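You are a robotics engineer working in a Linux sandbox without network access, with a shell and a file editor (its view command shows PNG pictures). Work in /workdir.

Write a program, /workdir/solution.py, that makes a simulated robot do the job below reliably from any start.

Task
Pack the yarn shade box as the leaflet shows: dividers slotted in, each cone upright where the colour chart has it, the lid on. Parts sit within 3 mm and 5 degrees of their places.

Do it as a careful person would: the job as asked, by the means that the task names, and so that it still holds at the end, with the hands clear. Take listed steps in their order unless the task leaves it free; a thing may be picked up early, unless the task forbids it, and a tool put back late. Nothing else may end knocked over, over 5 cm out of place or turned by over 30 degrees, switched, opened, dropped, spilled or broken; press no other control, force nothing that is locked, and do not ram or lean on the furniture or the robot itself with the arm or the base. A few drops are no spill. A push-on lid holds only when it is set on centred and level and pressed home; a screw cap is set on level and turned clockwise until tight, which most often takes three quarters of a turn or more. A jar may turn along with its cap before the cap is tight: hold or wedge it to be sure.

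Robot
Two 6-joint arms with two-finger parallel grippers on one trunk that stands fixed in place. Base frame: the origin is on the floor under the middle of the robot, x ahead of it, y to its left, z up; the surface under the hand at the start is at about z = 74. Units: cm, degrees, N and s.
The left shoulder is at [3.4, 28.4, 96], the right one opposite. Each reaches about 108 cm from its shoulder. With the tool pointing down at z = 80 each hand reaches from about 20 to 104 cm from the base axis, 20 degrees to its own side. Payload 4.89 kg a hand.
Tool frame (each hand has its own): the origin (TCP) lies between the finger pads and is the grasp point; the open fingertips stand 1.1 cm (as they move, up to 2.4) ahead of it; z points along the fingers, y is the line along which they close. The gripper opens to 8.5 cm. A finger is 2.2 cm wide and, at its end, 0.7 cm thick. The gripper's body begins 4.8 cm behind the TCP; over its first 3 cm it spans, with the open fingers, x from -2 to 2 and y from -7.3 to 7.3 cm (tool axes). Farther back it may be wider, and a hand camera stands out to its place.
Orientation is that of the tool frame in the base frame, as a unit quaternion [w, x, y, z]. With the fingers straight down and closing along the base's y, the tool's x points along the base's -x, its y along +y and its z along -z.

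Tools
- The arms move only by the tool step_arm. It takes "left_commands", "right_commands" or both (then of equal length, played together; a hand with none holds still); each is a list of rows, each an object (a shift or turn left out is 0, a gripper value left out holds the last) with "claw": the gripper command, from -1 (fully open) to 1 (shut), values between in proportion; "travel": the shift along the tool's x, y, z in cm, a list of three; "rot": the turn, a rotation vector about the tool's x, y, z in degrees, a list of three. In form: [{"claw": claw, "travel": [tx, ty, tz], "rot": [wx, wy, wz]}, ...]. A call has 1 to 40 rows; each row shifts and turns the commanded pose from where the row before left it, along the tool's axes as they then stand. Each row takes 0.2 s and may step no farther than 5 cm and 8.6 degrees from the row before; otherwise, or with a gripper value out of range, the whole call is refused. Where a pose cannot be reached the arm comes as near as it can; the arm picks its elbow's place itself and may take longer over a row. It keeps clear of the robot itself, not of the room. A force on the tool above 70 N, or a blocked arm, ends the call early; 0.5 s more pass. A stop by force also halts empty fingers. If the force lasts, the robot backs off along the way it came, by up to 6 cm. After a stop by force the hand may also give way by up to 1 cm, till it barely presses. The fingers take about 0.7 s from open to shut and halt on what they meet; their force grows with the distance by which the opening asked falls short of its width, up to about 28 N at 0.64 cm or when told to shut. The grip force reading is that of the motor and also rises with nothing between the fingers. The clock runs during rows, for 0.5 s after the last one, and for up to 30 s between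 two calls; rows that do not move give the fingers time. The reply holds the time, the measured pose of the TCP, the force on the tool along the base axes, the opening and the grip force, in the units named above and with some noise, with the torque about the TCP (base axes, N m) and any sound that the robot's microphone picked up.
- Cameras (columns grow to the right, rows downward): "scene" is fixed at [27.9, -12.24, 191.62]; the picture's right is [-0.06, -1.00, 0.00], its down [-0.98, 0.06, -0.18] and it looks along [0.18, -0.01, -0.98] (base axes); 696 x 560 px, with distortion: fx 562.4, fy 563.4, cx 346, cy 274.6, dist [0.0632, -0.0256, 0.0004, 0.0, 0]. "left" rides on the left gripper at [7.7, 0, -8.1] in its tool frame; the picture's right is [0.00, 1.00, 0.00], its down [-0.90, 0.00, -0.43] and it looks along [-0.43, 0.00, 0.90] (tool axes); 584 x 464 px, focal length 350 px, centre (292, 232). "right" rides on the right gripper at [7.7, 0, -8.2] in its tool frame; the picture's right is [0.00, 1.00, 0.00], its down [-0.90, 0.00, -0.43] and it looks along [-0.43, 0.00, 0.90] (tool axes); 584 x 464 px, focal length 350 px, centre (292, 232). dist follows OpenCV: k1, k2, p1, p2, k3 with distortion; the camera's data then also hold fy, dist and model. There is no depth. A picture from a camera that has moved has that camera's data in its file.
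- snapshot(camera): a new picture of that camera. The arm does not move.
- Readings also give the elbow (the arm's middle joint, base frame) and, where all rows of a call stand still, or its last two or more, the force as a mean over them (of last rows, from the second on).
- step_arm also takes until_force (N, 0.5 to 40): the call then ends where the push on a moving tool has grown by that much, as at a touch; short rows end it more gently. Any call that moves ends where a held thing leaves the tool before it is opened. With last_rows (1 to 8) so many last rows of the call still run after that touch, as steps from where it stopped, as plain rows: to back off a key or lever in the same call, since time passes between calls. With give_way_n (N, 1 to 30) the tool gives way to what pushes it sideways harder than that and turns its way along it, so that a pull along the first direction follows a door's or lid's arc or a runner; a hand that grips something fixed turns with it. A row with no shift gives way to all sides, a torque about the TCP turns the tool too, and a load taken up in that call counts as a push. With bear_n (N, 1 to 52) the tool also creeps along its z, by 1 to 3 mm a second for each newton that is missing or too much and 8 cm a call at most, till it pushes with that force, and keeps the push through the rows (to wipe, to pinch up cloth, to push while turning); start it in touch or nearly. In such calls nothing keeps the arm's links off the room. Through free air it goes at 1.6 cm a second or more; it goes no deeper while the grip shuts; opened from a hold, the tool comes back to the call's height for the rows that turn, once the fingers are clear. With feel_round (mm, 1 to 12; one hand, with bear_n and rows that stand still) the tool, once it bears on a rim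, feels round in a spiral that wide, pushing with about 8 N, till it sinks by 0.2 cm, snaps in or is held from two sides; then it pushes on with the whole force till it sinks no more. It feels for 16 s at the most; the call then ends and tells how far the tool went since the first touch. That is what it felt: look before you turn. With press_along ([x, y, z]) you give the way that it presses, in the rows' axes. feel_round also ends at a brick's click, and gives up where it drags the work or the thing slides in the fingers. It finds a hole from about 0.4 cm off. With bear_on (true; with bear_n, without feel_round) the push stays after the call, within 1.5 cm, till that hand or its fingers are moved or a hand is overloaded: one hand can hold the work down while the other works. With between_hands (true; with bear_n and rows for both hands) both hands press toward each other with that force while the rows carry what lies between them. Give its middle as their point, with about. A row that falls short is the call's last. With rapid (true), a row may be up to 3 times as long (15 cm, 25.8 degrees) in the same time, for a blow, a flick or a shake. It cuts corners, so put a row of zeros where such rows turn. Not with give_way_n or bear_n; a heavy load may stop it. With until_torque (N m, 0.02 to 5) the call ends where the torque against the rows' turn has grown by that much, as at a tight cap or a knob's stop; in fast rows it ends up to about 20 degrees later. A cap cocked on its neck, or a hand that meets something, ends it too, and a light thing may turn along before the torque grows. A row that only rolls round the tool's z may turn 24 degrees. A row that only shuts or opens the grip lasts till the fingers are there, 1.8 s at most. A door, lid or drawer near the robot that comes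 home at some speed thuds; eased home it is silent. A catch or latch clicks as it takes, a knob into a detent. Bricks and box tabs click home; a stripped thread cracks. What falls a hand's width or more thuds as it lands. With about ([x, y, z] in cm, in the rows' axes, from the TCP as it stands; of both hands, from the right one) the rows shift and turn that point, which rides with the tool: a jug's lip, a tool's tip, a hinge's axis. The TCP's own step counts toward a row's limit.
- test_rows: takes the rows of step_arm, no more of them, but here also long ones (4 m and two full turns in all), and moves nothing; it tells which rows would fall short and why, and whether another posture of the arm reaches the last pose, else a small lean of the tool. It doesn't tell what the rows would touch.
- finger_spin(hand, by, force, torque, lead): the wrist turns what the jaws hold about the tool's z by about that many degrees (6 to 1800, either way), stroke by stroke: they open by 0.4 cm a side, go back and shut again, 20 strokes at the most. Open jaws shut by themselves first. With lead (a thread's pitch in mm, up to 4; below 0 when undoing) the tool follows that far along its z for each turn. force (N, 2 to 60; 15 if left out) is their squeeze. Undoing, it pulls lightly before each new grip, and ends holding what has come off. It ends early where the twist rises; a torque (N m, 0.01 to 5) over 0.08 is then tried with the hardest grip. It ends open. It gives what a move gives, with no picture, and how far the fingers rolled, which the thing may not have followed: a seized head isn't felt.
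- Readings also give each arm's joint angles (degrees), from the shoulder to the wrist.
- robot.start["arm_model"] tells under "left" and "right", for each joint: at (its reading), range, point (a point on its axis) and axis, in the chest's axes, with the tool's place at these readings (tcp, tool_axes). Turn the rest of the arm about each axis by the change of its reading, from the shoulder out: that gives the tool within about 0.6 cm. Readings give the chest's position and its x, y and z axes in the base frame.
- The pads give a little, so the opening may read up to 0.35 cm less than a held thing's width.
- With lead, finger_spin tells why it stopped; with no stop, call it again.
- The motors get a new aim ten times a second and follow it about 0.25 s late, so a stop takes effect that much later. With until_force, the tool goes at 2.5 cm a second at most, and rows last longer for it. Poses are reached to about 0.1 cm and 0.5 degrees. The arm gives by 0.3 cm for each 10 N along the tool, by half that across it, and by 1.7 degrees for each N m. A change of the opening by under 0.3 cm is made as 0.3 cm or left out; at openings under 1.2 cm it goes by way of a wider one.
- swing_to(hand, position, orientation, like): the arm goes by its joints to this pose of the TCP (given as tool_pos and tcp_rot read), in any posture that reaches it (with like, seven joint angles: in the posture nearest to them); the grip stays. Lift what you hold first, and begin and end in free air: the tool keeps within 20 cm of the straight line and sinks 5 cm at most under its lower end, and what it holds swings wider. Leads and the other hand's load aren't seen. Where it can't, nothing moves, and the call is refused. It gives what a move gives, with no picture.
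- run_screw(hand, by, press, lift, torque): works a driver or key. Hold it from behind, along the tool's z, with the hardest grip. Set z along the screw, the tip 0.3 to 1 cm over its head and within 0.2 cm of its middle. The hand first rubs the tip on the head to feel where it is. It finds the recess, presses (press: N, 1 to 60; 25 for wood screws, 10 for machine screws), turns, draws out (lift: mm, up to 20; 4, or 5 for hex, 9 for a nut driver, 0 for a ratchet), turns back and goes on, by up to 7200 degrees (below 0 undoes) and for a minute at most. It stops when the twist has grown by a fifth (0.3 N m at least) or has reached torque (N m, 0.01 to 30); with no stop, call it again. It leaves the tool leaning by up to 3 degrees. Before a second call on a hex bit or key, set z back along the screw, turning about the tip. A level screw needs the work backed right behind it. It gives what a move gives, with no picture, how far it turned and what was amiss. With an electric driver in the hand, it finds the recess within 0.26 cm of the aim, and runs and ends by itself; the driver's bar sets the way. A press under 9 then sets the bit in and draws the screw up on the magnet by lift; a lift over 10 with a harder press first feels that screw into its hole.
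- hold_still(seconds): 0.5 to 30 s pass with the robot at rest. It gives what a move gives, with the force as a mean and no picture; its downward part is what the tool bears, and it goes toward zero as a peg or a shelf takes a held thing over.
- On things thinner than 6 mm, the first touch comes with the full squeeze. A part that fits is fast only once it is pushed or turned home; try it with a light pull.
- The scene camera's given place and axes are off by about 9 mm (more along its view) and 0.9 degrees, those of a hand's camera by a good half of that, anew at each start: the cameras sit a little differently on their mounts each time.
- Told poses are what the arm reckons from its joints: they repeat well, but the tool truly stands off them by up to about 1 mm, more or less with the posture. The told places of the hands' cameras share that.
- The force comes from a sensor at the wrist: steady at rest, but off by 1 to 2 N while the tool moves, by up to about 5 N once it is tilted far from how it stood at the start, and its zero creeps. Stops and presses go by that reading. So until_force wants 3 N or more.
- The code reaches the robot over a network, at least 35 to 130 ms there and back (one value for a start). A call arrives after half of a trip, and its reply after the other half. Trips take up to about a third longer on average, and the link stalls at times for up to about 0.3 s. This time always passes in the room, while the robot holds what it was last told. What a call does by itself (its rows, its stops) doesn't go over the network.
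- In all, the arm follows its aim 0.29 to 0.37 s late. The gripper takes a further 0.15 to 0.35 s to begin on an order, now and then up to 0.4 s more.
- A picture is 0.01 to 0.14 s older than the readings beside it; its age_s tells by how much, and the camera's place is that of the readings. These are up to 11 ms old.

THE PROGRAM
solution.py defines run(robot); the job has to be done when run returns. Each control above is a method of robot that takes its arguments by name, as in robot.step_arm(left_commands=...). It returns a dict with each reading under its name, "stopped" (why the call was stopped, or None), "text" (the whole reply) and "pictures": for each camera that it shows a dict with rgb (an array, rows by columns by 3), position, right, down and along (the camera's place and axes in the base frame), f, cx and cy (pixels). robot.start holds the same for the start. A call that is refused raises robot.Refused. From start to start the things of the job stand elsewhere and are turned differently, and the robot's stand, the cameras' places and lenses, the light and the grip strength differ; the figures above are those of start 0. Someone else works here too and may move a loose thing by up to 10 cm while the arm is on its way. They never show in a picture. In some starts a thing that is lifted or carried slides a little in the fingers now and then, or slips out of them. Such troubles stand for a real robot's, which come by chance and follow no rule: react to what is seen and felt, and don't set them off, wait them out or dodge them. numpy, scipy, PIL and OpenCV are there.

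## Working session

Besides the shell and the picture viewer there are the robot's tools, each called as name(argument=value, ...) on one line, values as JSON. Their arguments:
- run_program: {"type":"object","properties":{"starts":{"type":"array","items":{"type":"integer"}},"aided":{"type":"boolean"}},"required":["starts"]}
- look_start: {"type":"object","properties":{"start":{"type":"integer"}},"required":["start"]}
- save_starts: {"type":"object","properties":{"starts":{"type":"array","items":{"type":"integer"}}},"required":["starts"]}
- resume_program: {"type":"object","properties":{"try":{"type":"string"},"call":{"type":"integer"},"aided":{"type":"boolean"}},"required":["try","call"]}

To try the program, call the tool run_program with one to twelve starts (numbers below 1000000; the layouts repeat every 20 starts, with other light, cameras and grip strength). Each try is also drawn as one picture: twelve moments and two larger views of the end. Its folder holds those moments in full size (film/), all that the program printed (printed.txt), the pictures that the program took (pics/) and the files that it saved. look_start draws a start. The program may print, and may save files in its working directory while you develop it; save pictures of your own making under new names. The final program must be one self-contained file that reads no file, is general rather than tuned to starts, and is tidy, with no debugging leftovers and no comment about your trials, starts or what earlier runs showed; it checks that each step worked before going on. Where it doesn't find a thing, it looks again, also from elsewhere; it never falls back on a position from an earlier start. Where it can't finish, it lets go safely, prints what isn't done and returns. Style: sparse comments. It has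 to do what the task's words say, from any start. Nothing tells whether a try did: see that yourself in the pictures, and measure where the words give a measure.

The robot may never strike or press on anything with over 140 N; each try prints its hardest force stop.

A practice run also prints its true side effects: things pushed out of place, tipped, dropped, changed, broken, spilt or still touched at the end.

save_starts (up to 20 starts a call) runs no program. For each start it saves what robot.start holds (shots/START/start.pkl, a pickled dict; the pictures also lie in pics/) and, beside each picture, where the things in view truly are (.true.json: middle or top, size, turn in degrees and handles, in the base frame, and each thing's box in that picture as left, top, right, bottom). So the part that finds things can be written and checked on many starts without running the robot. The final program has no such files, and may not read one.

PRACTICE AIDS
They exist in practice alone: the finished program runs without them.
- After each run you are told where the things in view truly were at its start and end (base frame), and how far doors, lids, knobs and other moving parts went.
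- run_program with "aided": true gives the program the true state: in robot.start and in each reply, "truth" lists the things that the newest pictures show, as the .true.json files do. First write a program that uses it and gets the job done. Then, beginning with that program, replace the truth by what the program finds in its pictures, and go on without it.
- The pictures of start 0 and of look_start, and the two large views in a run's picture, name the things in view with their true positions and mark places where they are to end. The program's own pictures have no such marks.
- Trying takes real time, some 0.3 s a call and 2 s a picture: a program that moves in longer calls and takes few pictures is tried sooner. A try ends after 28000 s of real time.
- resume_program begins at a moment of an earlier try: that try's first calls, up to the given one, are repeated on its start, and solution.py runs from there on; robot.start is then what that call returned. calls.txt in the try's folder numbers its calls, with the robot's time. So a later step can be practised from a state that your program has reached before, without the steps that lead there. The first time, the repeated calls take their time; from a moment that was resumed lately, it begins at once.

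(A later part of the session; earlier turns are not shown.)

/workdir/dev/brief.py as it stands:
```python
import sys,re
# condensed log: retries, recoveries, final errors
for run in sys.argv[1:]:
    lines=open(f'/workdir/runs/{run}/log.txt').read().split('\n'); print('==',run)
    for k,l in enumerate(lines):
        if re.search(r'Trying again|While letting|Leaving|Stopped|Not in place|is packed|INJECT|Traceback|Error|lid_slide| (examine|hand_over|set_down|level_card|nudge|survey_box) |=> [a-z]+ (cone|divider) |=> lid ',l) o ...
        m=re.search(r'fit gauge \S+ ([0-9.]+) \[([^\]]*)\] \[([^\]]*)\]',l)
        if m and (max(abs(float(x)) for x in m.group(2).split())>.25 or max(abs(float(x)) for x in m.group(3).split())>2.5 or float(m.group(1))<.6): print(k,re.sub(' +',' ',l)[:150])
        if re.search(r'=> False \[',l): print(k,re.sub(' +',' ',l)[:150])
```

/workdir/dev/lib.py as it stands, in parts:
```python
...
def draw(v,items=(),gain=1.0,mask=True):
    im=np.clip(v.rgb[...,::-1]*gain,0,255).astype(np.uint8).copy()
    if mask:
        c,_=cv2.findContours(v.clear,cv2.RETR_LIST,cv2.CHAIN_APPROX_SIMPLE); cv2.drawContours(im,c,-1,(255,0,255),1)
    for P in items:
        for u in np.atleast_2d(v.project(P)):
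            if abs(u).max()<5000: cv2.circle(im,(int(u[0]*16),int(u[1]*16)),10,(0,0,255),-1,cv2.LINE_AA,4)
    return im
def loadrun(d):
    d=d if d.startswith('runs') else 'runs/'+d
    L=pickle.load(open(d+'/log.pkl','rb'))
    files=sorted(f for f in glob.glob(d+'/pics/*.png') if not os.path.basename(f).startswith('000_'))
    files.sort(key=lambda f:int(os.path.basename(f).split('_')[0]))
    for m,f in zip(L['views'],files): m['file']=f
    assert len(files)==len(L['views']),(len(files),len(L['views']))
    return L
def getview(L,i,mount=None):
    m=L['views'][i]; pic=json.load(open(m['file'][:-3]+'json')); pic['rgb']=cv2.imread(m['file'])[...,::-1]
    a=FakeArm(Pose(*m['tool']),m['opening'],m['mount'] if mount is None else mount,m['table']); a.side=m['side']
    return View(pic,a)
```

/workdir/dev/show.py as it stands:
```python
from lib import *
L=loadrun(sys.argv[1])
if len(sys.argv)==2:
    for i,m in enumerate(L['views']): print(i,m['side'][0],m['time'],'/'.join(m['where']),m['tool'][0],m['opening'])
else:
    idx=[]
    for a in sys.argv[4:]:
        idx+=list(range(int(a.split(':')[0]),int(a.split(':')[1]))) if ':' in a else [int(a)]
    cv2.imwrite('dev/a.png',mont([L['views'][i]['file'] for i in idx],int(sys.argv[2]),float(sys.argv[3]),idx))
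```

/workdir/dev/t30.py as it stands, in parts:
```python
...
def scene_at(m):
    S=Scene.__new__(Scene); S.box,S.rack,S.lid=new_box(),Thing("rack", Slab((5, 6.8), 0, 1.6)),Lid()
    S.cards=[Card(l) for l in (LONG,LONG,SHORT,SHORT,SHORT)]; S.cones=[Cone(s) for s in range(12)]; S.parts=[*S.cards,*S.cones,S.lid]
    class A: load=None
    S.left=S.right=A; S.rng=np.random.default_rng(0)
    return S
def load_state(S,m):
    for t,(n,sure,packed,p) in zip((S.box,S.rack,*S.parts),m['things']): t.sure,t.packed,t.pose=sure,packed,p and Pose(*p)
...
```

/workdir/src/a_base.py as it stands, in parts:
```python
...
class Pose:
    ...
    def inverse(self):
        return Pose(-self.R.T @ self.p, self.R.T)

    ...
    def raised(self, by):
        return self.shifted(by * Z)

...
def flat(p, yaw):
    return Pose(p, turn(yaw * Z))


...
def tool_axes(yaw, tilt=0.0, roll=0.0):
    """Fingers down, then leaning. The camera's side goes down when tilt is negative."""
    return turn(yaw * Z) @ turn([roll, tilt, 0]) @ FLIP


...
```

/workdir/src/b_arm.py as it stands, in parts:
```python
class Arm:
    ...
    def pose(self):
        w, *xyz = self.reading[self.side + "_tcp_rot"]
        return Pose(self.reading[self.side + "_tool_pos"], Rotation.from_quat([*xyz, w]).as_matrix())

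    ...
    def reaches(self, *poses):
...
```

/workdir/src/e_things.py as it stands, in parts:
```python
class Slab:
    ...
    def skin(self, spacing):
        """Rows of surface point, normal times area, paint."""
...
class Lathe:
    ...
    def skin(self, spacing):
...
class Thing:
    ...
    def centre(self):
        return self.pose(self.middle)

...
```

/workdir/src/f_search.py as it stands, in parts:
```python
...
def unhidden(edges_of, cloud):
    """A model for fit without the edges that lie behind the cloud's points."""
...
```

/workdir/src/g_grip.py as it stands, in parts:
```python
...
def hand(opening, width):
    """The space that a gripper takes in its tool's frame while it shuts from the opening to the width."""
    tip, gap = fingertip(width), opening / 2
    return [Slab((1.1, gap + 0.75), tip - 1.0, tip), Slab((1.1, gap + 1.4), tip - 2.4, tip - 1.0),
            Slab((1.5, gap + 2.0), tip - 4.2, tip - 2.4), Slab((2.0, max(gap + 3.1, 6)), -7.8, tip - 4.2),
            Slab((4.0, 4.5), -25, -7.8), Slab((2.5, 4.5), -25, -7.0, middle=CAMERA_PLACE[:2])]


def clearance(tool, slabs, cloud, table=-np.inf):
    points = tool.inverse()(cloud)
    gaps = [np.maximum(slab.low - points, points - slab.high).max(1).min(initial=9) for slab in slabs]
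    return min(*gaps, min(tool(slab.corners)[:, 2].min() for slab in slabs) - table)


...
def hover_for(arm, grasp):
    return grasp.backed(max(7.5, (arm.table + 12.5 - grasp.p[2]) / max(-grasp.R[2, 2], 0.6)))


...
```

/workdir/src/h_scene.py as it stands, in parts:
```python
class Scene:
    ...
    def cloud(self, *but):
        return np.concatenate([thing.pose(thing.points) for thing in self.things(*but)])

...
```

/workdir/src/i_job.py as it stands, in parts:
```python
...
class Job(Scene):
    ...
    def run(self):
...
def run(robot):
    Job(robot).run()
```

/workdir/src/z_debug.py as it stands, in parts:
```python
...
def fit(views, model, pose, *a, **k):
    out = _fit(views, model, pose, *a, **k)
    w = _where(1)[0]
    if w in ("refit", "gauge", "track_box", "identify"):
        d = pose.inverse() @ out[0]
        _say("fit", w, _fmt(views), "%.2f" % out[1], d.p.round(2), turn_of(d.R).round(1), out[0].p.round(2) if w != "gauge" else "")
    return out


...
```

run_program(starts=[7,2,4,6], aided=true)

```text
start 7: the program ran to its end; ended at 708 s after 328 calls; force stops 0; side effects: none; picture: runs/015_start7/film.png
truly, at the start (base frame, cm): shade box middle [60.8, 5.2, 76.2], turned -96.0 degrees; long divider middle [50.6, -25.1, 76.4], turned -74.0 degrees; long divider middle [53.5, -24.3, 76.4], turned -74.0 degrees; short divider middle [42.0, -27.5, 76.4], turned -74.0 degrees; short divider middle [44.9, -26.7, 76.4], turned -74.0 degrees; short divider middle [47.8, -25.9, 76.4], turned -74.0 degrees; sample cone middle [69.7, 40.9, 77.0], turned 133.0 degrees; sample cone middle [43.3, 7.7, 77.0], turned 52.0 degrees; sample cone middle [65.5, 23.3, 77.0], turned 52.0 degrees; sample cone middle [42.6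, 35.3, 77.0], turned -101.0 degrees; sample cone middle [60.5, 47.8, 77.0], turned -111.0 degrees; sample cone middle [50.1, 34.5, 77.0], turned -74.0 degrees; sample cone middle [71.7, 32.2, 77.0], turned 58.0 degrees; sample cone middle [43.1, 46.8, 77.0], turned 78.0 degrees; sample cone middle [61.5, 40.5, 77.0], turned 21.0 degrees; sample cone middle [53.6, 27.5, 77.0], turned 148.0 degrees
truly, at the end (base frame, cm): shade box middle [60.8, 5.2, 76.2], turned -95.0 degrees; long divider middle [63.7, 5.0, 76.6], turned 85.0 degrees; long divider middle [58.0, 5.5, 76.6], turned 85.0 degrees; short divider middle [42.0, -27.5, 76.4], turned -74.0 degrees; short divider middle [44.9, -26.7, 76.4], turned -74.0 degrees; short divider middle [47.8, -25.9, 76.4], turned -74.0 degrees; sample cone middle [69.7, 40.9, 77.0], turned 133.0 degrees; sample cone middle [43.3, 7.7, 77.0], turned 52.0 degrees; sample cone middle [65.5, 23.3, 77.0], turned 52.0 degrees; sample cone middle [42.6, 35.3, 77.0], turned -101.0 degrees; sample cone middle [60.5, 47.8, 77.0], turned -111.0 degrees; sample cone middle [50.1, 34.5, 77.0], turned -74.0 degrees; sample cone middle [71.7, 32.2, 77.0], turned 58.0 degrees; sample cone middle [43.1, 46.8, 77.0], turned 78.0 degrees; sample cone middle [61.5, 40.5, 77.0], turned 21.0 degrees; sample cone middle [53.6, 27.5, 77.0], turned 148.0 degrees
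9 retries; Not in place: long divider, short divider, short divider, short divider, red cone, orange cone, yellow cone, green cone, teal cone, blue cone, purple cone, pink cone, brown cone, grey cone, black cone, white cone, lid

start 2: the program ran to its end; ended at 598 s after 273 calls; force stops 0; side effects: sb short0 on the floor; picture: runs/015_start2/film.png
truly, at the start (base frame, cm): shade box middle [55.3, -10.5, 76.2], turned 171.0 degrees; long divider middle [49.1, -37.7, 76.4], turned -86.0 degrees; long divider middle [52.1, -37.5, 76.4], turned -86.0 degrees; short divider middle [40.2, -38.4, 76.4], turned -86.0 degrees; short divider middle [43.1, -38.2, 76.4], turned -86.0 degrees; short divider middle [46.1, -38.0, 76.4], turned -86.0 degrees; sample cone middle [70.6, 46.8, 77.0], turned -24.0 degrees; sample cone middle [69.1, 24.6, 77.0], turned 175.0 degrees; sample cone middle [51.4, 23.1, 77.0], turned -167.0 degrees; sample cone middle [71.3, 35.7, 77.0], turned 5.0 degrees; sample cone middle [77.8, 14.4, 77.0], turned 94.0 degrees; sample cone middle [53.3, 9.0, 77.0], turned 150.0 degrees; sample cone middle [45.0, 38.7, 77.0], turned 41.0 degrees; sample cone middle [45.1, 9.9, 77.0], turned -98.0 degrees; sample cone middle [59.5, 38.4, 77.0], turned 112.0 degrees; sample cone middle [41.6, 25.7, 77.0], turned 175.0 degrees
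truly, at the end (base frame, cm): shade box middle [55.1, -10.4, 76.2], turned 171.0 degrees; long divider middle [54.6, -13.2, 76.6], turned -9.0 degrees; long divider middle [55.5, -7.6, 76.6], turned -9.0 degrees; short divider middle [23.2, -36.2, 0.1], turned -129.0 degrees; short divider middle [60.7, -11.3, 76.6], turned 81.0 degrees; short divider middle [55.1, -10.4, 76.6], turned 81.0 degrees; sample cone middle [70.6, 46.8, 77.0], turned -24.0 degrees; sample cone middle [69.1, 24.6, 77.0], turned 175.0 degrees; sample cone middle [51.4, 23.1, 77.0], turned -167.0 degrees; sample cone middle [71.3, 35.7, 77.0], turned 5.0 degrees; sample cone middle [77.8, 14.4, 77.0], turned 94.0 degrees; sample cone middle [53.3, 9.0, 77.0], turned 150.0 degrees; sample cone middle [45.0, 38.7, 77.0], turned 41.0 degrees; sample cone middle [45.1, 9.9, 77.0], turned -98.0 degrees; sample cone middle [59.5, 38.4, 77.0], turned 112.0 degrees; sample cone middle [41.6, 25.7, 77.0], turned 175.0 degrees
13 retries; Not in place: short divider, red cone, orange cone, yellow cone, green cone, teal cone, blue cone, purple cone, pink cone, brown cone, grey cone, black cone, white cone, lid

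start 4: the program ran to its end; ended at 1068 s after 542 calls; force stops 0; side effects: none; picture: runs/015_start4/film.png
truly, at the start (base frame, cm): shade box middle [65.6, -0.6, 76.2], turned -42.0 degrees; long divider middle [60.2, -34.2, 76.4], turned -76.0 degrees; long divider middle [63.1, -33.4, 76.4], turned -76.0 degrees; short divider middle [51.5, -36.4, 76.4], turned -76.0 degrees; short divider middle [54.4, -35.7, 76.4], turned -76.0 degrees; short divider middle [57.3, -34.9, 76.4], turned -76.0 degrees; sample cone middle [77.9, 25.5, 77.0], turned -125.0 degrees; sample cone middle [60.4, 34.0, 77.0], turned -167.0 degrees; sample cone middle [86.9, 20.3, 77.0], turned -100.0 degrees; sample cone middle [60.0, 22.7, 77.0], turned -22.0 degrees; sample cone middle [88.6, 40.9, 77.0], turned -155.0 degrees; sample cone middle [85.8, 1.8, 77.0], turned -35.0 degrees; sample cone middle [55.4, 41.3, 77.0], turned 89.0 degrees; sample cone middle [79.3, 43.3, 77.0], turned 8.0 degrees; sample cone middle [72.3, 39.1, 77.0], turned 163.0 degrees; sample cone middle [69.1, 52.4, 77.0], turned -174.0 degrees
truly, at the end (base frame, cm): shade box middle [65.5, -0.5, 76.2], turned -42.0 degrees; long divider middle [67.4, 1.7, 76.6], turned -42.0 degrees; long divider middle [63.6, -2.6, 76.6], turned -42.0 degrees; short divider middle [61.3, 3.4, 76.6], turned 48.0 degrees; short divider middle [65.5, -0.4, 76.6], turned 49.0 degrees; short divider middle [69.7, -4.3, 76.6], turned 48.0 degrees; sample cone middle [63.0, 9.5, 77.8], turned -150.0 degrees; sample cone middle [67.2, 5.7, 77.8], turned 151.0 degrees; sample cone middle [71.5, 1.8, 77.8], turned -97.0 degrees; sample cone middle [75.7, -2.0, 77.8], turned -168.0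 degrees; sample cone middle [59.1, 5.2, 77.8], turned 179.0 degrees; sample cone middle [63.0, 1.8, 78.0], turned -1.0 degrees; sample cone middle [67.7, -2.4, 77.8], turned 85.0 degrees; sample cone middle [71.9, -6.2, 77.8], turned -35.0 degrees; sample cone middle [55.3, 1.0, 77.8], turned 91.0 degrees; sample cone middle [59.6, -2.8, 77.8], turned -43.0 degrees
17 retries; Not in place: blue cone, white cone, lid

start 6: the program ran to its end; ended at 1051 s after 539 calls; force stops 0; side effects: none; picture: runs/015_start6/film.png
truly, at the start (base frame, cm): shade box middle [49.2, 5.0, 76.2], turned 169.0 degrees; long divider middle [45.7, -33.5, 76.4], turned -93.0 degrees; long divider middle [48.7, -33.6, 76.4], turned -93.0 degrees; short divider middle [36.7, -33.1, 76.4], turned -93.0 degrees; short divider middle [39.7, -33.2, 76.4], turned -93.0 degrees; short divider middle [42.7, -33.4, 76.4], turned -93.0 degrees; sample cone middle [61.1, 38.9, 77.0], turned 174.0 degrees; sample cone middle [57.5, 30.1, 77.0], turned -153.0 degrees; sample cone middle [69.6, -1.9, 77.0], turned -50.0 degrees; sample cone middle [71.7, 45.7, 77.0], turned -85.0 degrees; sample cone middle [63.5, 52.9, 77.0], turned 13.0 degrees; sample cone middle [37.2, 22.8, 77.0], turned -97.0 degrees; sample cone middle [44.7, 22.7, 77.0], turned -39.0 degrees; sample cone middle [46.9, 54.2, 77.0], turned 88.0 degrees; sample cone middle [37.3, 42.3, 77.0], turned -72.0 degrees; sample cone middle [44.1, 40.5, 77.0], turned 95.0 degrees
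truly, at the end (base frame, cm): shade box middle [49.1, 5.0, 76.2], turned 169.0 degrees; long divider middle [48.6, 2.2, 76.6], turned -11.0 degrees; long divider middle [49.6, 7.8, 76.6], turned -11.0 degrees; short divider middle [54.7, 3.9, 76.6], turned 79.0 degrees; short divider middle [43.5, 6.1, 76.6], turned -100.0 degrees; short divider middle [49.1, 5.0, 76.6], turned 79.0 degrees; sample cone middle [56.4, -2.3, 77.8], turned 117.0 degrees; sample cone middle [50.9, -1.1, 77.8], turned 152.0 degrees; sample cone middle [45.4, 0.0, 77.8], turned -74.0 degrees; sample cone middle [39.6, 1.1, 77.8], turned -116.0 degrees; sample cone middle [51.9, 4.5, 77.8], turned -123.0 degrees; sample cone middle [46.4, 5.6, 77.8], turned -50.0 degrees; sample cone middle [40.8, 6.7, 77.8], turned 32.0 degrees; sample cone middle [58.6, 8.9, 77.8], turned -98.0 degrees; sample cone middle [53.1, 10.1, 77.8], turned 114.0 degrees; sample cone middle [47.4, 11.1, 77.8], turned 58.0 degrees
6 retries; The box is packed.
```

```bash
cd /workdir; python3 dev/brief.py 015_start7 015_start2 | cut -c1-190
```

```text
== 015_start7
1  3.3 survey_box left
6  50.2 survey_box right
56  154.1 INJECT drop of long divider at row 19
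57 Trying again: the long divider slipped out
61  161.9 examine right [56.4 -6.5 77. ] long divider
70  177.3 => long divider True (array([ 56.1 , -10.92, 74.59]), 'up', array([ 0.15, -0.99, -0.08]), 'yaw -172') true [56.1, -10.9, 74.6] tilt 95 yaw 8.0 err [-0. -0.02 -0.01]
78  195.5 hand_over right
80 Trying again: the long divider is not where it was
82  213.4 set_down right
84 While letting go: there is no free spot on the table
89  227.0 examine right [51.2 0. 77. ] long divider
96  246.2 => long divider True (array([51.25, 0.69, 78.54]), 'up', array([ 0.04, 1. , -0.04]), 'yaw 179') true [51.3, 0.7, 78.5] tilt 93 yaw 179.0 err [-0.05 -0.01 0.04]
103  262.2 hand_over right
105 Trying again: the long divider is not where it was
107  270.2 set_down right
109 While letting go: there is no free spot on the table
114  283.8 examine right [51.3 -0.2 77. ] long divider
121  298.3 => long divider True (array([51.31, 0.7 , 78.56]), 'up', array([ 0.05, 1. , -0.05]), 'yaw -2') true [51.3, 0.7, 78.6] tilt 94 yaw 179.0 err [ 0.01 -0. -0.04]
128  315.0 hand_over right
130 Trying again: the long divider is not where it was
132  323.1 set_down right
134 While letting go: there is no free spot on the table
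139  336.8 examine right [51.3 -0.1 77. ] long divider
148  351.3 => long divider True (array([51.19, 0.47, 78.53]), 'up', array([ 0. , 1. , -0.03]), 'yaw -179') true [51.2, 0.5, 78.5] tilt 93 yaw -179.0 err [-0.01 -0.03 0.03]
155  368.1 hand_over right
157 Trying again: the long divider is not where it was
159  382.8 set_down right
161 While letting go: there is no free spot on the table
166  396.8 examine right [51.3 -0.2 77. ] long divider
175  411.3 => long divider True (array([51.35, 0.44, 78.53]), 'up', array([0. , 1. , 0.03]), 'yaw 180') true [51.4, 0.4, 78.5] tilt 90 yaw 180.0 err [-0.05 0.04 0.03]
182  427.2 hand_over right
184 Trying again: the long divider is not where it was
186  434.1 set_down right
188 While letting go: there is no free spot on the table
193  447.8 examine right [51.3 -0.2 77. ] long divider
202  462.3 => long divider True (array([51.38, 0.43, 78.57]), 'up', array([0.02, 1. , 0.02]), 'yaw 179') true [51.4, 0.4, 78.6] tilt 90 yaw 179.0 err [-0.02 0.03 -0.03]
209  479.3 hand_over right
211 Trying again: the long divider is not where it was
213  492.8 set_down right
215 While letting go: there is no free spot on the table
220  506.4 examine right [51.3 -0.2 77. ] long divider
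228  520.9 => long divider True (array([51.11, 0.44, 78.5 ]), 'up', array([ 0. , 1. , -0.02]), 'yaw -180') true [51.1, 0.4, 78.5] tilt 92 yaw -180.0 err [0.01 0.04 0. ]
235  537.6 hand_over right
237 Trying again: the long divider is not where it was
239  552.2 set_down right
241 While letting go: there is no free spot on the table
246  566.0 examine right [51.2 -0.2 77. ] long divider
253  580.5 => long divider True (array([51.2 , 0.49, 78.5 ]), 'up', array([ 0.01, 1. , -0.03]), 'yaw 0') true [51.2, 0.5, 78.5] tilt 93 yaw -180.0 err [-0. -0.01 0. ]
260  596.7 hand_over right
262 Trying again: the long divider is not where it was
264  604.6 set_down right
266 While letting go: there is no free spot on the table
271  618.3 examine right [51.2 -0.1 77. ] long divider
278  632.8 => long divider True (array([51.21, 0.47, 78.53]), 'up', array([-0. , 1. , -0.04]), 'yaw 1') true [51.2, 0.5, 78.5] tilt 93 yaw -179.0 err [ 0.01 -0.03 0.03]
285  649.2 hand_over right
310 Stopped: a step kept failing
312 Not in place: long divider, short divider, short divider, short divider, red cone, orange cone, yellow cone, green cone, teal cone, blue cone, purple cone, pink cone, brown cone, grey co
== 015_start2
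1  3.3 survey_box left
6  46.7 survey_box right
51  139.8 INJECT drop of long divider at row 19
52 Trying again: the long divider slipped out
56  147.4 examine right [51.3 -7. 77. ] long divider
67  160.9 => long divider True (array([51.61, -7.08, 78.75]), 'up', array([ 0.19, -0.03, 0.98]), 'yaw 171') true [51.6, -7.1, 78.8] tilt 11 yaw -9.0 err [ 0.01 0.02 -0.05]
82  186.1 level_card right P[ 0. -2.85 4.4 ][ 0. 0. 180.]
120  239.8 INJECT drop of short divider at row 9
121  244.5 !! right ['move', 'travel'] ['heard: thud'] [ 45.19 -31.68 86.16] 0.0 [-0.89, -0.21, -0.44] [-0.01, -0.13, -0.01]
122 Trying again: the short divider slipped out
126  245.4 examine right [ 45.7 -32.1 77. ] short divider
141  259.0 => short divider True (array([ 49.81, -18.45, 76.63]), 'up', array([-0.02, -0.11, -0.99]), 'yaw -9') true [46.1, -38.0, 76.4] tilt 0 yaw -86.0 err [ 3.71 19.55 0.23]
142  259.0 examine right [ 49.8 -18.4 77. ] short divider
168  276.3 => short divider False (array([ 49.81, -18.45, 76.63]), 'up', array([-0.02, -0.11, -0.99]), 'yaw -9') true [46.1, -38.0, 76.4] tilt 0 yaw -86.0 err [ 3.71 19.55 0.23]
169  276.3 examine right [ 42. -27. 77.] short divider
197  295.6 => short divider False (array([ 49.81, -18.45, 76.63]), 'up', array([-0.02, -0.11, -0.99]), 'yaw -9') true [46.1, -38.0, 76.4] tilt 0 yaw -86.0 err [ 3.71 19.55 0.23]
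198  295.6 examine right [ 42. -45. 77.] short divider
226  314.9 => short divider False (array([ 49.81, -18.45, 76.63]), 'up', array([-0.02, -0.11, -0.99]), 'yaw -9') true [46.1, -38.0, 76.4] tilt 0 yaw -86.0 err [ 3.71 19.55 0.23]
227  314.9 examine right [ 60. -27. 77.] short divider
251  332.6 => short divider False (array([ 49.81, -18.45, 76.63]), 'up', array([-0.02, -0.11, -0.99]), 'yaw -9') true [46.1, -38.0, 76.4] tilt 0 yaw -86.0 err [ 3.71 19.55 0.23]
252  332.6 examine right [ 60. -45. 77.] short divider
256  351.9 => short divider True (array([ 49.63, -17.72, 75.64]), 'up', array([0.04, 0.31, 0.95]), 'yaw -11') true [46.1, -38.0, 76.4] tilt 0 yaw -86.0 err [ 3.53 20.28 -0.76]
257  351.9 examine right [ 49.6 -17.7 77. ] short divider
282  366.6 => short divider False (array([ 49.63, -17.72, 75.64]), 'up', array([0.04, 0.31, 0.95]), 'yaw -11') true [46.1, -38.0, 76.4] tilt 0 yaw -86.0 err [ 3.53 20.28 -0.76]
283  366.6 examine right [42. -9. 77.] short divider
296  385.1 => short divider True (array([51.26, -6.95, 76.61]), 'up', array([-0., 0., -1.]), 'yaw 171') true [46.1, -38.0, 76.4] tilt 0 yaw -86.0 err [ 5.16 31.05 0.21]
297  385.1 examine right [51.3 -6.9 77. ] short divider
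301  401.9 => short divider True (array([51.04, -6.91, 76.56]), 'up', array([0., 0., 1.]), 'yaw 171') true [46.1, -38.0, 76.4] tilt 0 yaw -86.0 err [ 4.94 31.09 0.16]
309 Trying again: the short divider slipped out
311  431.8 !! right ['move', 'withdraw'] ['stopped in row 3 (right hand): the held thing left the tool; the commanded pose is now the measured one'] [ 43.07 -37.47 84.38] 0.0 [-0.4, 0.1, -0.
312 While letting go: the arm was stopped
316  431.8 examine right [ 43.1 -38.2 77. ] short divider
325  444.6 => short divider True (array([ 43.1 , -38.19, 76.4 ]), 'up', array([0., 0., 1.]), 'yaw 95') true [43.1, -38.2, 76.4] tilt 0 yaw -85.0 err [ 0. 0.01 -0. ]
393 Trying again: there is no room to grip the short divider
398 Trying again: there is no room to grip the short divider
403 Trying again: there is no room to grip the short divider
408 Trying again: there is no room to grip the short divider
413 Trying again: there is no room to grip the short divider
418 Trying again: there is no room to grip the short divider
423 Trying again: there is no room to grip the short divider
428 Trying again: there is no room to grip the short divider
433 Trying again: there is no room to grip the short divider
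438 Trying again: there is no room to grip the short divider
440 Stopped: a step kept failing
442 Not in place: short divider, red cone, orange cone, yellow cone, green cone, teal cone, blue cone, purple cone, pink cone, brown cone, grey cone, black cone, white cone, lid
```

```bash
cd /workdir; for d in runs/0*; do f=$d/log.txt; [ -f $f ] || f=$d/printed.txt; grep -B3 -h "slipped out" $f 2>/dev/null | grep -v "^--" | awk -v d=$d '{buf=buf"\n"$0} /slipped out/{ if (buf !~ /INJECT/) {print d; print buf}; buf=""}' | grep -E "runs/|left the tool|slipped|thud" | sed 's/the commanded pose is now the measured one//' | cut -c1-190; done | head -70
```

```text
runs/013_start2
 781.5     !! left ['move', 'travel'] ['stopped in row 11 (left hand): the held thing left the tool; '] [59.9   1.45 88.4 ] 0.0 [0.6, 0.5, 0.1] [-0.06, 0.07, 0.03]
Trying again: the black cone slipped out
runs/014_start12
 526.0     !! left ['move', 'travel'] ['stopped in row 8 (left hand): the held thing left the tool; '] [54.88  0.03 88.56] 0.0 [-0.1, 0.4, -0.2] [-0.03, -0.02, 0.01]
Trying again: the pink cone slipped out
runs/014_start12
 638.0     !! left ['move', 'travel'] ['stopped in row 10 (left hand): the held thing left the tool; '] [75.16 18.   88.65] 0.0 [0.4, 0.1, -0.5] [0.0, 0.05, 0.02]
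Trying again: the black cone slipped out
runs/014_start3
 135.3       !! right ['move', 'feel'] ['stopped in row 4 (right hand): the held thing left the tool; '] [ 54.83 -37.28  81.3 ] 0.0 [-0.16, -0.1, 0.67] [0.02, -0.04, -0.02]
Trying again: the long divider slipped out
runs/014_start3
 170.1     !! right ['move', 'travel'] ['stopped in row 4 (right hand): the held thing left the tool; '] [ 54.85 -37.24  86.14] 0.0 [0.1, -0.3, 0.2] [0.01, 0.03, -0.04]
Trying again: the long divider slipped out
runs/015_start2
Trying again: the short divider slipped out
```

```bash
cd /workdir; python3 dev/brief.py 015_start4 015_start6 | cut -c1-170 | grep -v "survey_box"
```

```text
== 015_start4
43  126.6 level_card right P[0. 2.85 4.4 ][0. 0. 0.]
77  178.7 INJECT drop of long divider at row 6
78 Trying again: the long divider slipped out
82  183.8 examine right [ 62.1 -21.9 77. ] long divider
91  197.1 => long divider True (array([ 62.94, -30.63, 77.51]), 'up', array([0., 0., 1.]), 'yaw 107') true [62.9, -30.6, 77.4] tilt 0 yaw -73.0 err [ 0.04 -0.03 0.11]
230  413.3 INJECT drop of red cone at row 2
231 Trying again: the red cone slipped out
284  512.6 INJECT drop of green cone at row 11
285 Trying again: the green cone slipped out
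289  521.6 examine left [75.3 -1.3 77. ] green cone
299  535.6 => green cone True (array([73.72, 9.54, 75.85]), 'up', array([ 0.67, 0.74, -0.11]), 'yaw 40') true [73.7, 9.6, 75.7] tilt 97 yaw -41.0 err [ 0.02 -0.06 0.15]
300  535.6 examine left [73.7 9.5 77. ] green cone
304  552.8 => green cone True (array([73.75, 9.56, 75.76]), 'up', array([ 0.67, 0.73, -0.15]), 'yaw 41') true [73.7, 9.6, 75.7] tilt 97 yaw -41.0 err [ 0.05 -0.04 0.06]
311  565.2 hand_over left
329  623.0 INJECT drop of teal cone at row 6
330 Trying again: the teal cone slipped out
355  668.8 INJECT drop of blue cone at row 9
356 Trying again: the blue cone slipped out
360  677.2 examine left [64.1 1.4 77. ] blue cone
380  691.8 => blue cone False (array([64.14, 1.42, 85.43]), 'up', array([0., 0., 1.]), 'yaw -12') true [67.2, 5.7, 77.8] tilt 0 yaw 151.0 err [-3.06 -4.28 7.63]
381  700.2 examine left [60. 9. 77.] blue cone
407  714.6 => blue cone False (array([64.14, 1.42, 85.43]), 'up', array([0., 0., 1.]), 'yaw -12') true [67.2, 5.7, 77.8] tilt 0 yaw 151.0 err [-3.06 -4.28 7.63]
408  723.7 examine left [60. -9. 77.] blue cone
428  738.2 => blue cone False (array([64.14, 1.42, 85.43]), 'up', array([0., 0., 1.]), 'yaw -12') true [67.2, 5.7, 77.8] tilt 0 yaw 151.0 err [-3.06 -4.28 7.63]
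429  746.0 examine left [78. 9. 77.] blue cone
439  760.2 => blue cone True (array([84.23, 5.82, 75.78]), 'up', array([ 0.21, -0.97, -0.15]), 'yaw 14') true [84.2, 5.8, 75.7] tilt 97 yaw 16.0 err [0.03 0.02 0.08]
446  777.4 hand_over left
460 Trying again: the purple cone is not where it was
513  931.0 INJECT drop of grey cone at row 18
514 Trying again: the grey cone slipped out
518  941.2 examine left [59.7 -2.9 77. ] grey cone
529  955.7 => grey cone True (array([60.45, -2.7 , 77.93]), 'up', array([0., 0., 1.]), 'yaw 5') true [60.4, -2.7, 77.8] tilt 0 yaw -11.0 err [ 0.05 -0. 0.13]
531  955.7 => False [0.59 0.67 0.04] true [60.4, -2.7, 77.8] tilt 0 yaw -11.0 err [ 0.05 -0. 0.13] ([65.5, -0.5, 76.2], -42.0, array([65.51, -0.5 , 74.09]
566 1023.6 INJECT drop of white cone at row 11
567 Trying again: the white cone slipped out
571 1032.5 examine left [68.3 -7.4 77. ] white cone
590 1046.6 => white cone True (array([65.03, -0.45, 80.26]), 'up', array([-0.66, -0.74, -0.11]), 'yaw 136') true [63.0, 1.8, 78.0] tilt 9 yaw -1.0 err [ 2.03 -2.25 2.26]
605 1046.6 => blue cone True (array([63.03, 1.78, 78.12]), 'up', array([-0.13, 0.09, 0.99]), 'yaw -96') true [63.0, 1.8, 78.0] tilt 9 yaw -1.0 err [ 0.03 -0.02 0.12]
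608 Trying again: there is no room to grip the white cone
613 Trying again: there is no room to grip the white cone
618 Trying again: there is no room to grip the white cone
623 Trying again: there is no room to grip the white cone
628 Trying again: there is no room to grip the white cone
633 Trying again: there is no room to grip the white cone
638 Trying again: there is no room to grip the white cone
643 Trying again: there is no room to grip the white cone
648 Trying again: there is no room to grip the white cone
650 Leaving the white cone: a step kept failing
651 Stopped: the lid stays off while cones are missing
653 Not in place: blue cone, white cone, lid
== 015_start6
127  250.3 INJECT drop of short divider at row 5
128 Trying again: the short divider slipped out
132  255.3 examine right [ 40.6 -30.2 77. ] short divider
142  268.4 => short divider True (array([ 40.82, -32.98, 75.74]), 'up', array([ 1. , -0.04, 0.02]), 'yaw 88') true [40.8, -33.0, 75.7] tilt 90 yaw -92.0 err [0.02 0.02 0.
181  332.7 hand_over right
183 Trying again: the short divider is not where it was
185  348.9 set_down right
192  372.6 examine right [72.8 16.1 77. ] short divider
202  386.6 => short divider True (array([73.25, 15.97, 74.21]), 'up', array([-1. , 0. , -0.03]), 'yaw 90') true [73.3, 16.0, 74.1] tilt 90 yaw 90.0 err [-0.05 -0.03 0.11]
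210  402.6 hand_over right
272  519.4 INJECT drop of yellow cone at row 8
273 Trying again: the yellow cone slipped out
277  527.5 examine left [51.7 -0.5 77. ] yellow cone
289  541.8 => yellow cone True (array([64.65, 0.02, 75.77]), 'up', array([-0.54, 0.84, -0.08]), 'yaw 34') true [64.6, 0.1, 75.7] tilt 97 yaw -85.0 err [ 0.05 -0.08 0.07]
290  541.8 examine left [64.7 0. 77. ] yellow cone
294  559.0 => yellow cone True (array([64.67, -0.06, 75.81]), 'up', array([-0.54, 0.84, -0.08]), 'yaw 34') true [64.6, 0.1, 75.7] tilt 97 yaw -85.0 err [ 0.07 -0.16 0.11]
301  573.9 hand_over left
303 Trying again: the yellow cone is not where it was
305  584.8 set_down left
312  607.5 examine left [ 43.5 -14.4 77. ] yellow cone
323  621.8 => yellow cone True (array([ 43.55, -13.94, 75.84]), 'up', array([-0.99, 0.09, -0.09]), 'yaw 105') true [43.4, -13.9, 75.7] tilt 97 yaw 66.0 err [ 0.15 -0.04 0
330  635.7 hand_over left
348  688.6 INJECT drop of green cone at row 16
349 Trying again: the green cone slipped out
353  698.5 examine left [41.5 3.6 77. ] green cone
366  712.8 => green cone True (array([46.59, 10.62, 77.84]), 'up', array([0., 0., 1.]), 'yaw 151') true [46.6, 10.6, 77.8] tilt 0 yaw -119.0 err [-0.01 0.02 0.04]
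402  780.6 INJECT drop of blue cone at row 6
403 Trying again: the blue cone slipped out
539 1015.1 lid_slide P[-0.01 -0.06 0. ][-0.3 -0.1 0. ]
552 1031.0 examine right [49.1 5. 77. ] lid
556 1045.1 => lid True (array([49.08, 4.96, 79.26]), 'up', array([0., 0., 1.]), 'yaw 169') None
561 The box is packed.
```

```bash
cd /workdir; sed -n '71,88p;103,106p;285,310p' runs/015_start7/log.txt | cut -c1-200; python3 dev/show.py 015_start7 | grep -n "hand_over" | cut -c1-120
```

```text
 177.3         => long divider True (array([ 56.1 , -10.92,  74.59]), 'up', array([ 0.15, -0.99, -0.08]), 'yaw -172') true [56.1, -10.9, 74.6] tilt 95 yaw 8.0 err [-0.   -0.02 -0.01]
 177.3   in_place long divider P[ 0.   -2.85  4.4 ][0. 0. 0.]
 177.3   take [long divider]
 177.3     seize Plan(6.1 right long divider open 5.2 w 3.6 at [ 5.5 -2.4 -1.8] ang [ 8. -1.  5.])
 190.1       !! right ['move', 'feel'] ['TOUCH'] [ 50.59 -11.88  76.3 ] 5.24 [0.7, -0.3, 0.8] [0.06, 0.09, 0.01]
 193.2     hoist right 2
 195.5       .. right ['move', 'feel'] [] [ 50.58 -11.91  78.55] 3.61 [0.42, -0.04, -0.19] [0.01, 0.08, 0.0]
 195.5       => weight 0.56 long divider
 195.5   hand_over right
 203.1     seize Plan(2.3 left long divider open 1.9 w 0.3 at [0.  0.  0.3] ang [  0.   0. -45.])
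Trying again: the long divider is not where it was
 213.4 withdraw
 213.4   set_down right
 216.9     free_spot right
While letting go: there is no free spot on the table
 216.9   lower right
 222.3     !! right ['move', 'feel'] ['TOUCH'] [56.78 -1.43 81.19] 3.61 [0.3, -1.4, 0.4] [0.1, -0.01, 0.01]
 227.0 pack [long divider] P[ 0.   -2.85  4.4 ][0. 0. 0.]
 262.2       => weight 0.99 long divider
 262.2   hand_over right
 266.4     seize Plan(2.3 left long divider open 1.9 w 0.3 at [0.  0.  0.3] ang [  0.   0. -45.])
Trying again: the long divider is not where it was
 649.2       => weight 0.95 long divider
 649.2   hand_over right
 653.4     seize Plan(2.3 left long divider open 1.9 w 0.3 at [0.  0.  0.3] ang [ -0.  -0. -45.])
 670.8     => left
 670.8   put_card left P[ 0.   -2.85  4.4 ][0. 0. 0.]
 675.9     fit track_box [v97] 0.99 [0.02 0.01 0.  ] [ 0.  0. -0.] [60.84  5.14 73.98]
 678.3     feed_end left P[58.    5.41 81.98][ -0.   -0.  -95.4] -1 2.0 -1.270089361758509
 679.8       .. left ['move', 'feel'] [] [58.02  5.58 83.1 ] 0.27 [0.5, 1.2, 1.0] [-0.19, 0.09, 0.01]
 681.1       .. left ['move', 'settle'] [] [58.03  5.59 83.13] 0.27 [0.19, 0.84, 0.9] [-0.09, 0.07, 0.02]
 682.5       .. left ['feed_end', 'slot_long'] [] [58.04  5.58 82.7 ] 0.27 [0.64, 0.62, 0.64] [-0.07, 0.04, -0.02]
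 683.8       .. left ['feed_end', 'slot_long'] [] [58.02  5.69 82.72] 0.27 [0.34, 0.68, 0.7] [-0.09, 0.01, 0.01]
 685.1       .. left ['feed_end', 'slot_long'] [] [58.06  5.81 82.71] 0.27 [0.18, 0.56, 0.52] [-0.06, 0.04, 0.01]
 685.1       => P[0. 0. 0.][0. 0. 0.]
 685.1     feed_end left P[58.01  5.53 81.98][ -0.   -0.  -95.4] 1 -3.5 1.5900893617585088
 686.1       .. left ['move', 'feel'] [] [58.05  5.76 82.04] 0.27 [0.4, -0.6, 1.5] [-0.09, 0.02, 0.0]
 687.4       .. left ['move', 'settle'] [] [58.05  5.76 82.04] 0.27 [0.26, -0.37, 1.56] [-0.12, 0.03, 0.01]
 688.7       .. left ['feed_end', 'slot_long'] [] [58.05  5.77 81.54] 0.27 [0.4, 0.24, 1.32] [-0.11, 0.01, -0.01]
 690.0       .. left ['feed_end', 'slot_long'] [] [58.02  5.7  81.53] 0.27 [0.37, 0.94, 0.69] [-0.09, 0.07, 0.02]
 691.4       .. left ['feed_end', 'slot_long'] [] [58.02  5.59 81.52] 0.27 [0.27, 1.17, 0.69] [-0.2, -0.02, 0.0]
 691.4       => P[-0.  0.  0.][0. 0. 0.]
 692.3     press_home left P[58.01  5.48 81.98][ -0.   -0.  -95.4] P[58.    5.41 78.38][ -0.   -0.  -95.4]
 694.9       !! left ['move', 'feel'] ['TOUCH'] [57.96  5.52 78.8 ] 0.27 [0.7, 1.1, 1.7] [-0.11, 0.04, -0.03]
 694.9       => True
 703.9     fit track_box [v98] 0.92 [-0.07 -0.03  0.  ] [ 0.   0.  -0.1] [60.81  5.21 73.98]
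 703.9     in_place long divider P[ 0.   -2.85  4.4 ][0. 0. 0.]
 703.9       => True [ 0.   -0.01  0.  ] true [58.0, 5.5, 76.6] tilt 0 yaw 85.0 err [-0.03 -0.02 -0.02] ([60.8, 5.2, 76.2], -95.0, array([60.81,  5.21, 73.98]), -95.5)
36:35 l 206.8 seize/hand_over/pack/persist [51.19  6.77 96.26] 1.94
37:36 l 211.2 seize/hand_over/pack/persist [51.24  1.57 91.02] 1.94
44:43 l 270.2 seize/hand_over/pack/persist [51.2   6.46 96.48] 1.94
51:50 l 323.1 seize/hand_over/pack/persist [51.33  6.63 96.53] 1.94
58:57 l 376.2 seize/hand_over/pack/persist [51.15  6.6  96.6 ] 1.94
59:58 l 380.6 seize/hand_over/pack/persist [51.3   1.42 91.25] 1.94
66:65 l 434.1 seize/hand_over/pack/persist [51.27  6.53 96.54] 1.94
73:72 l 486.2 seize/hand_over/pack/persist [51.19  6.57 96.43] 1.94
74:73 l 490.6 seize/hand_over/pack/persist [51.22  1.4  91.18] 1.94
81:80 l 545.5 seize/hand_over/pack/persist [51.2   6.53 96.5 ] 1.94
82:81 l 550.0 seize/hand_over/pack/persist [51.19  1.42 91.16] 1.94
89:88 l 604.6 seize/hand_over/pack/persist [51.22  6.62 96.37] 1.94
96:95 l 657.4 seize/hand_over/pack/persist [51.1   6.46 96.58] 1.94
97:96 l 661.8 seize/hand_over/pack/persist [51.17  1.33 91.17] 1.94
```

```bash
cd /workdir; sed -i 's/    w = _where(1)\[0\]/    w = [n for n in _where(2) if n != "best_fit"][0]/' src/z_debug.py; cat > dev/t32.py <<'E'
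from t30 import *
S=scene_at(None); L=loadrun(sys.argv[1]); ims=[]
for i in map(int,sys.argv[2:]):
    m=L['views'][i]; load_state(S,m); v=getview(L,i)
    part=min([p for p in S.parts if p.pose],key=lambda p:np.linalg.norm(p.centre-v.tool.p))
    model=unhidden(part.edges,S.cloud(part))
    fs=[fit([v],model,part.pose,(.1,.1,.1,0,0,0),(f,3,2),True) for f in (3,8)]
    tr=[t for t in m['truth'] or [] if part.name.split()[-1] in t['name']]
    t=min(tr,key=lambda t:np.linalg.norm(t['centre']-part.centre)) if tr else None
    print(i,part.name,[(round(s,2),(p.p-part.pose.p).round(2)) for p,s in fs],part.centre.round(2),t and (t['centre'],t['tilt'],t['yaw']))
    ims.append(draw(v,[part.pose(model(v,part.pose)[0])],1.3))
while len(ims)%2: ims.append(ims[0]*0)
cv2.imwrite('dev/a.png',np.vstack([np.hstack(ims[k:k+2]) for k in range(0,len(ims),2)]))
E
python3 dev/t32.py 015_start7 35 36 43 58
```

```text
35 long divider [(np.float64(0.62), array([0.  , 0.03, 0.02])), (np.float64(0.69), array([0.  , 0.03, 0.02]))] [51.2  -0.03 89.46] ([51.2, 0.0, 89.4], 46, -180.0)
36 long divider [(np.float64(0.5), array([-0.  ,  0.07,  0.04])), (np.float64(0.49), array([-0.  ,  0.07,  0.03]))] [51.2  -0.   89.49] ([51.2, 0.0, 89.4], 46, -180.0)
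43 long divider [(np.float64(0.19), array([-0.  ,  0.01, -0.01])), (np.float64(0.26), array([-0.01,  0.11, -0.11]))] [51.3  -0.25 89.75] ([51.4, 0.0, 89.5], 45, 178.0)
58 long divider [(np.float64(0.5), array([-0.  ,  0.06, -0.  ])), (np.float64(0.46), array([-0.  ,  0.07,  0.01]))] [51.28 -0.12 89.75] ([51.4, -0.1, 89.7], 46, -180.0)
```

View /workdir/dev/a.png

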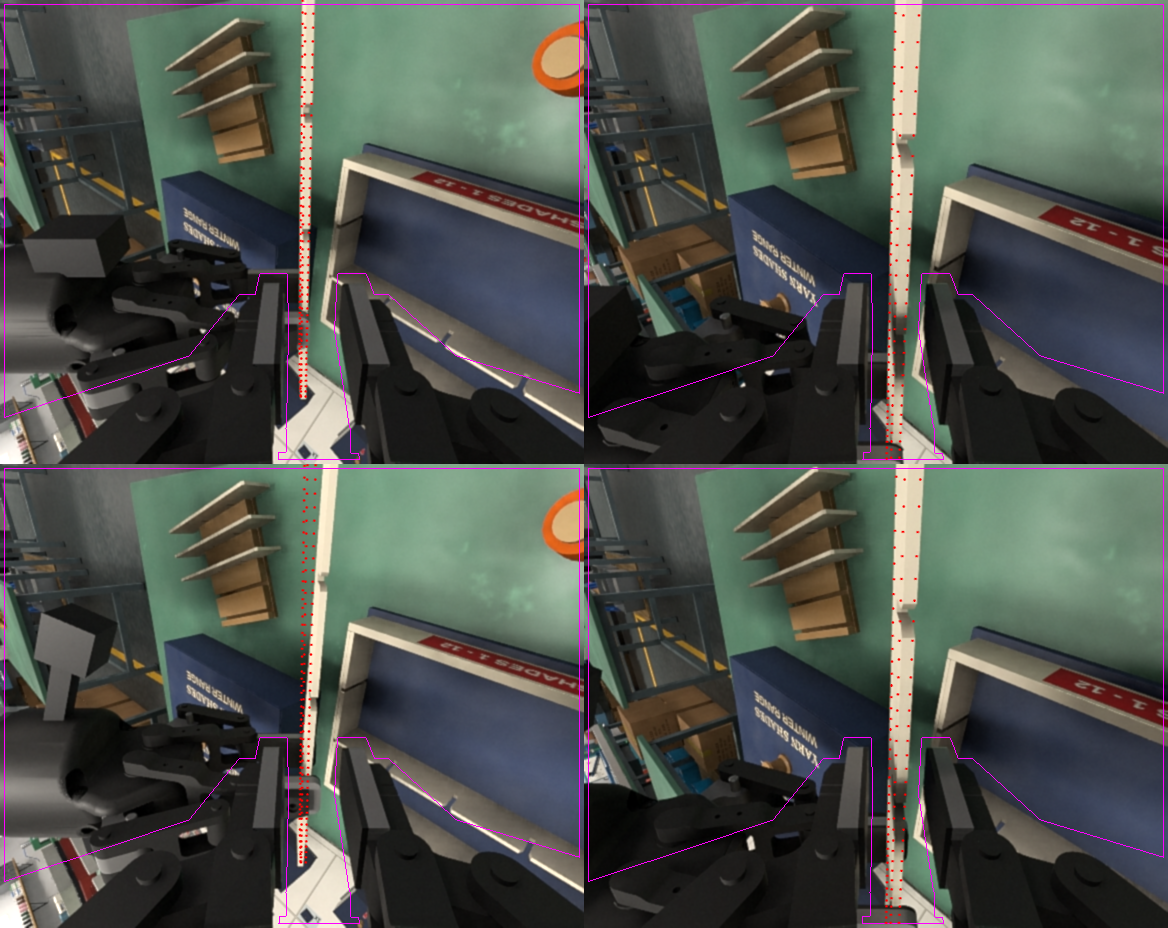

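```bash
cd /workdir; ls shots | head -30 | tr '\n' ' '; cat > dev/t33.py <<'E'
from t30 import *
class FR:
    class Refused(Exception): pass
    def __init__(s,n): s.start=pickle.load(open(f'/workdir/shots/{n}/start.pkl','rb'))
def job_at(run,i):
    L=loadrun(run); J=Job(FR(int(run.split('start')[1])%20))
    first=[m for m in L['views'] if 'take' in m['where'] or 'pack' in m['where']][0]
    load_state(J,first); J.area=Delaunay(J.cloud()[::25,:2]); J.lid_home=J.lid.pose
    for m in L['views'][:i+1]:
        a=J.left if m['side']=='left' else J.right; a.mount,a.table,a.palette,a.aim=m['mount'],m['table'],m['palette'],Pose(*m['tool'])
    load_state(J,L['views'][i]); return J,L
if __name__=='__main__':
    J,L=job_at('015_start7',36); arm=J.right; part=J.cards[1] if not J.cards[1].packed else J.cards[0]
    g=[g for g in part.grips if np.allclose(g.start.p.round(1),[5.5,-2.4,-1.8],atol=.11)][0]
    arm.load,arm.held=part,g.seat.inverse(); arm.aim=part.pose@g.seat; arm.reading=dict(arm.reading,right_grip_width=3.6)
    cloud=J.cloud(); stance=Pose(R=tool_axes(0,0,30)); load=(stance@arm.held)(part.skin(1.5)[:,:3]); tree=cKDTree(cloud[:,:2]); n=[0]*4
    for x,y,yaw in product(range(36,73,3),range(-48,49,3),range(-90,91,30)):
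        pose=flat((x,y,arm.table-load[:,2].min()),yaw); pts=pose(load)[:,:2]; room=tree.query(pts,distance_upper_bound=7)[0].min()
        if room>1.5:
            n[0]+=1
            if (J.area.find_simplex(pts)>=0).all():
                n[1]+=1; tool=pose@stance
                if clearance(tool,hand(4.8,3.6),cloud)>1:
                    n[2]+=1; n[3]+=arm.reaches(tool,tool.raised(10),hover_for(arm,tool))
    print(n, J.area.points[J.area.convex_hull[:,0]].round(0).tolist(), J.lid.pose.p)
E
python3 dev/t33.py
```

```text
0 1 10 11 12 13 14 15 16 17 18 19 2 3 4 5 6 7 8 9 [406, 1, 0, 0] [[44.0, 49.0], [42.0, 49.0], [77.0, -38.0], [78.0, -38.0], [62.0, 49.0], [44.0, 49.0], [66.0, -37.0], [71.0, 42.0], [41.0, 36.0], [41.0, -25.0], [75.0, -38.0], [75.0, -38.0], [72.0, -38.0], [41.0, -25.0], [40.0, -23.0], [42.0, -30.0], [42.0, -30.0], [71.0, -38.0], [74.0, -38.0], [62.0, 49.0], [71.0, 43.0], [41.0, 46.0], [67.0, -37.0], [67.0, -37.0], [68.0, -38.0], [68.0, -38.0], [69.0, -38.0], [69.0, -38.0], [71.0, -38.0], [71.0, -38.0], [76.0, -38.0], [73.0, -38.0], [74.0, -38.0], [63.0, -37.0], [62.0, -37.0], [61.0, -37.0], [59.0, -37.0], [44.0, -35.0], [41.0, 46.0], [77.0, -38.0], [64.0, -37.0], [66.0, -37.0], [61.0, -37.0], [60.0, -37.0], [60.0, -37.0], [74.0, 32.0], [64.0, -37.0], [65.0, -37.0], [60.0, -37.0], [71.0, -38.0], [61.0, -37.0], [78.0, -38.0]] [ 69.014 -25.152  73.941]
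```

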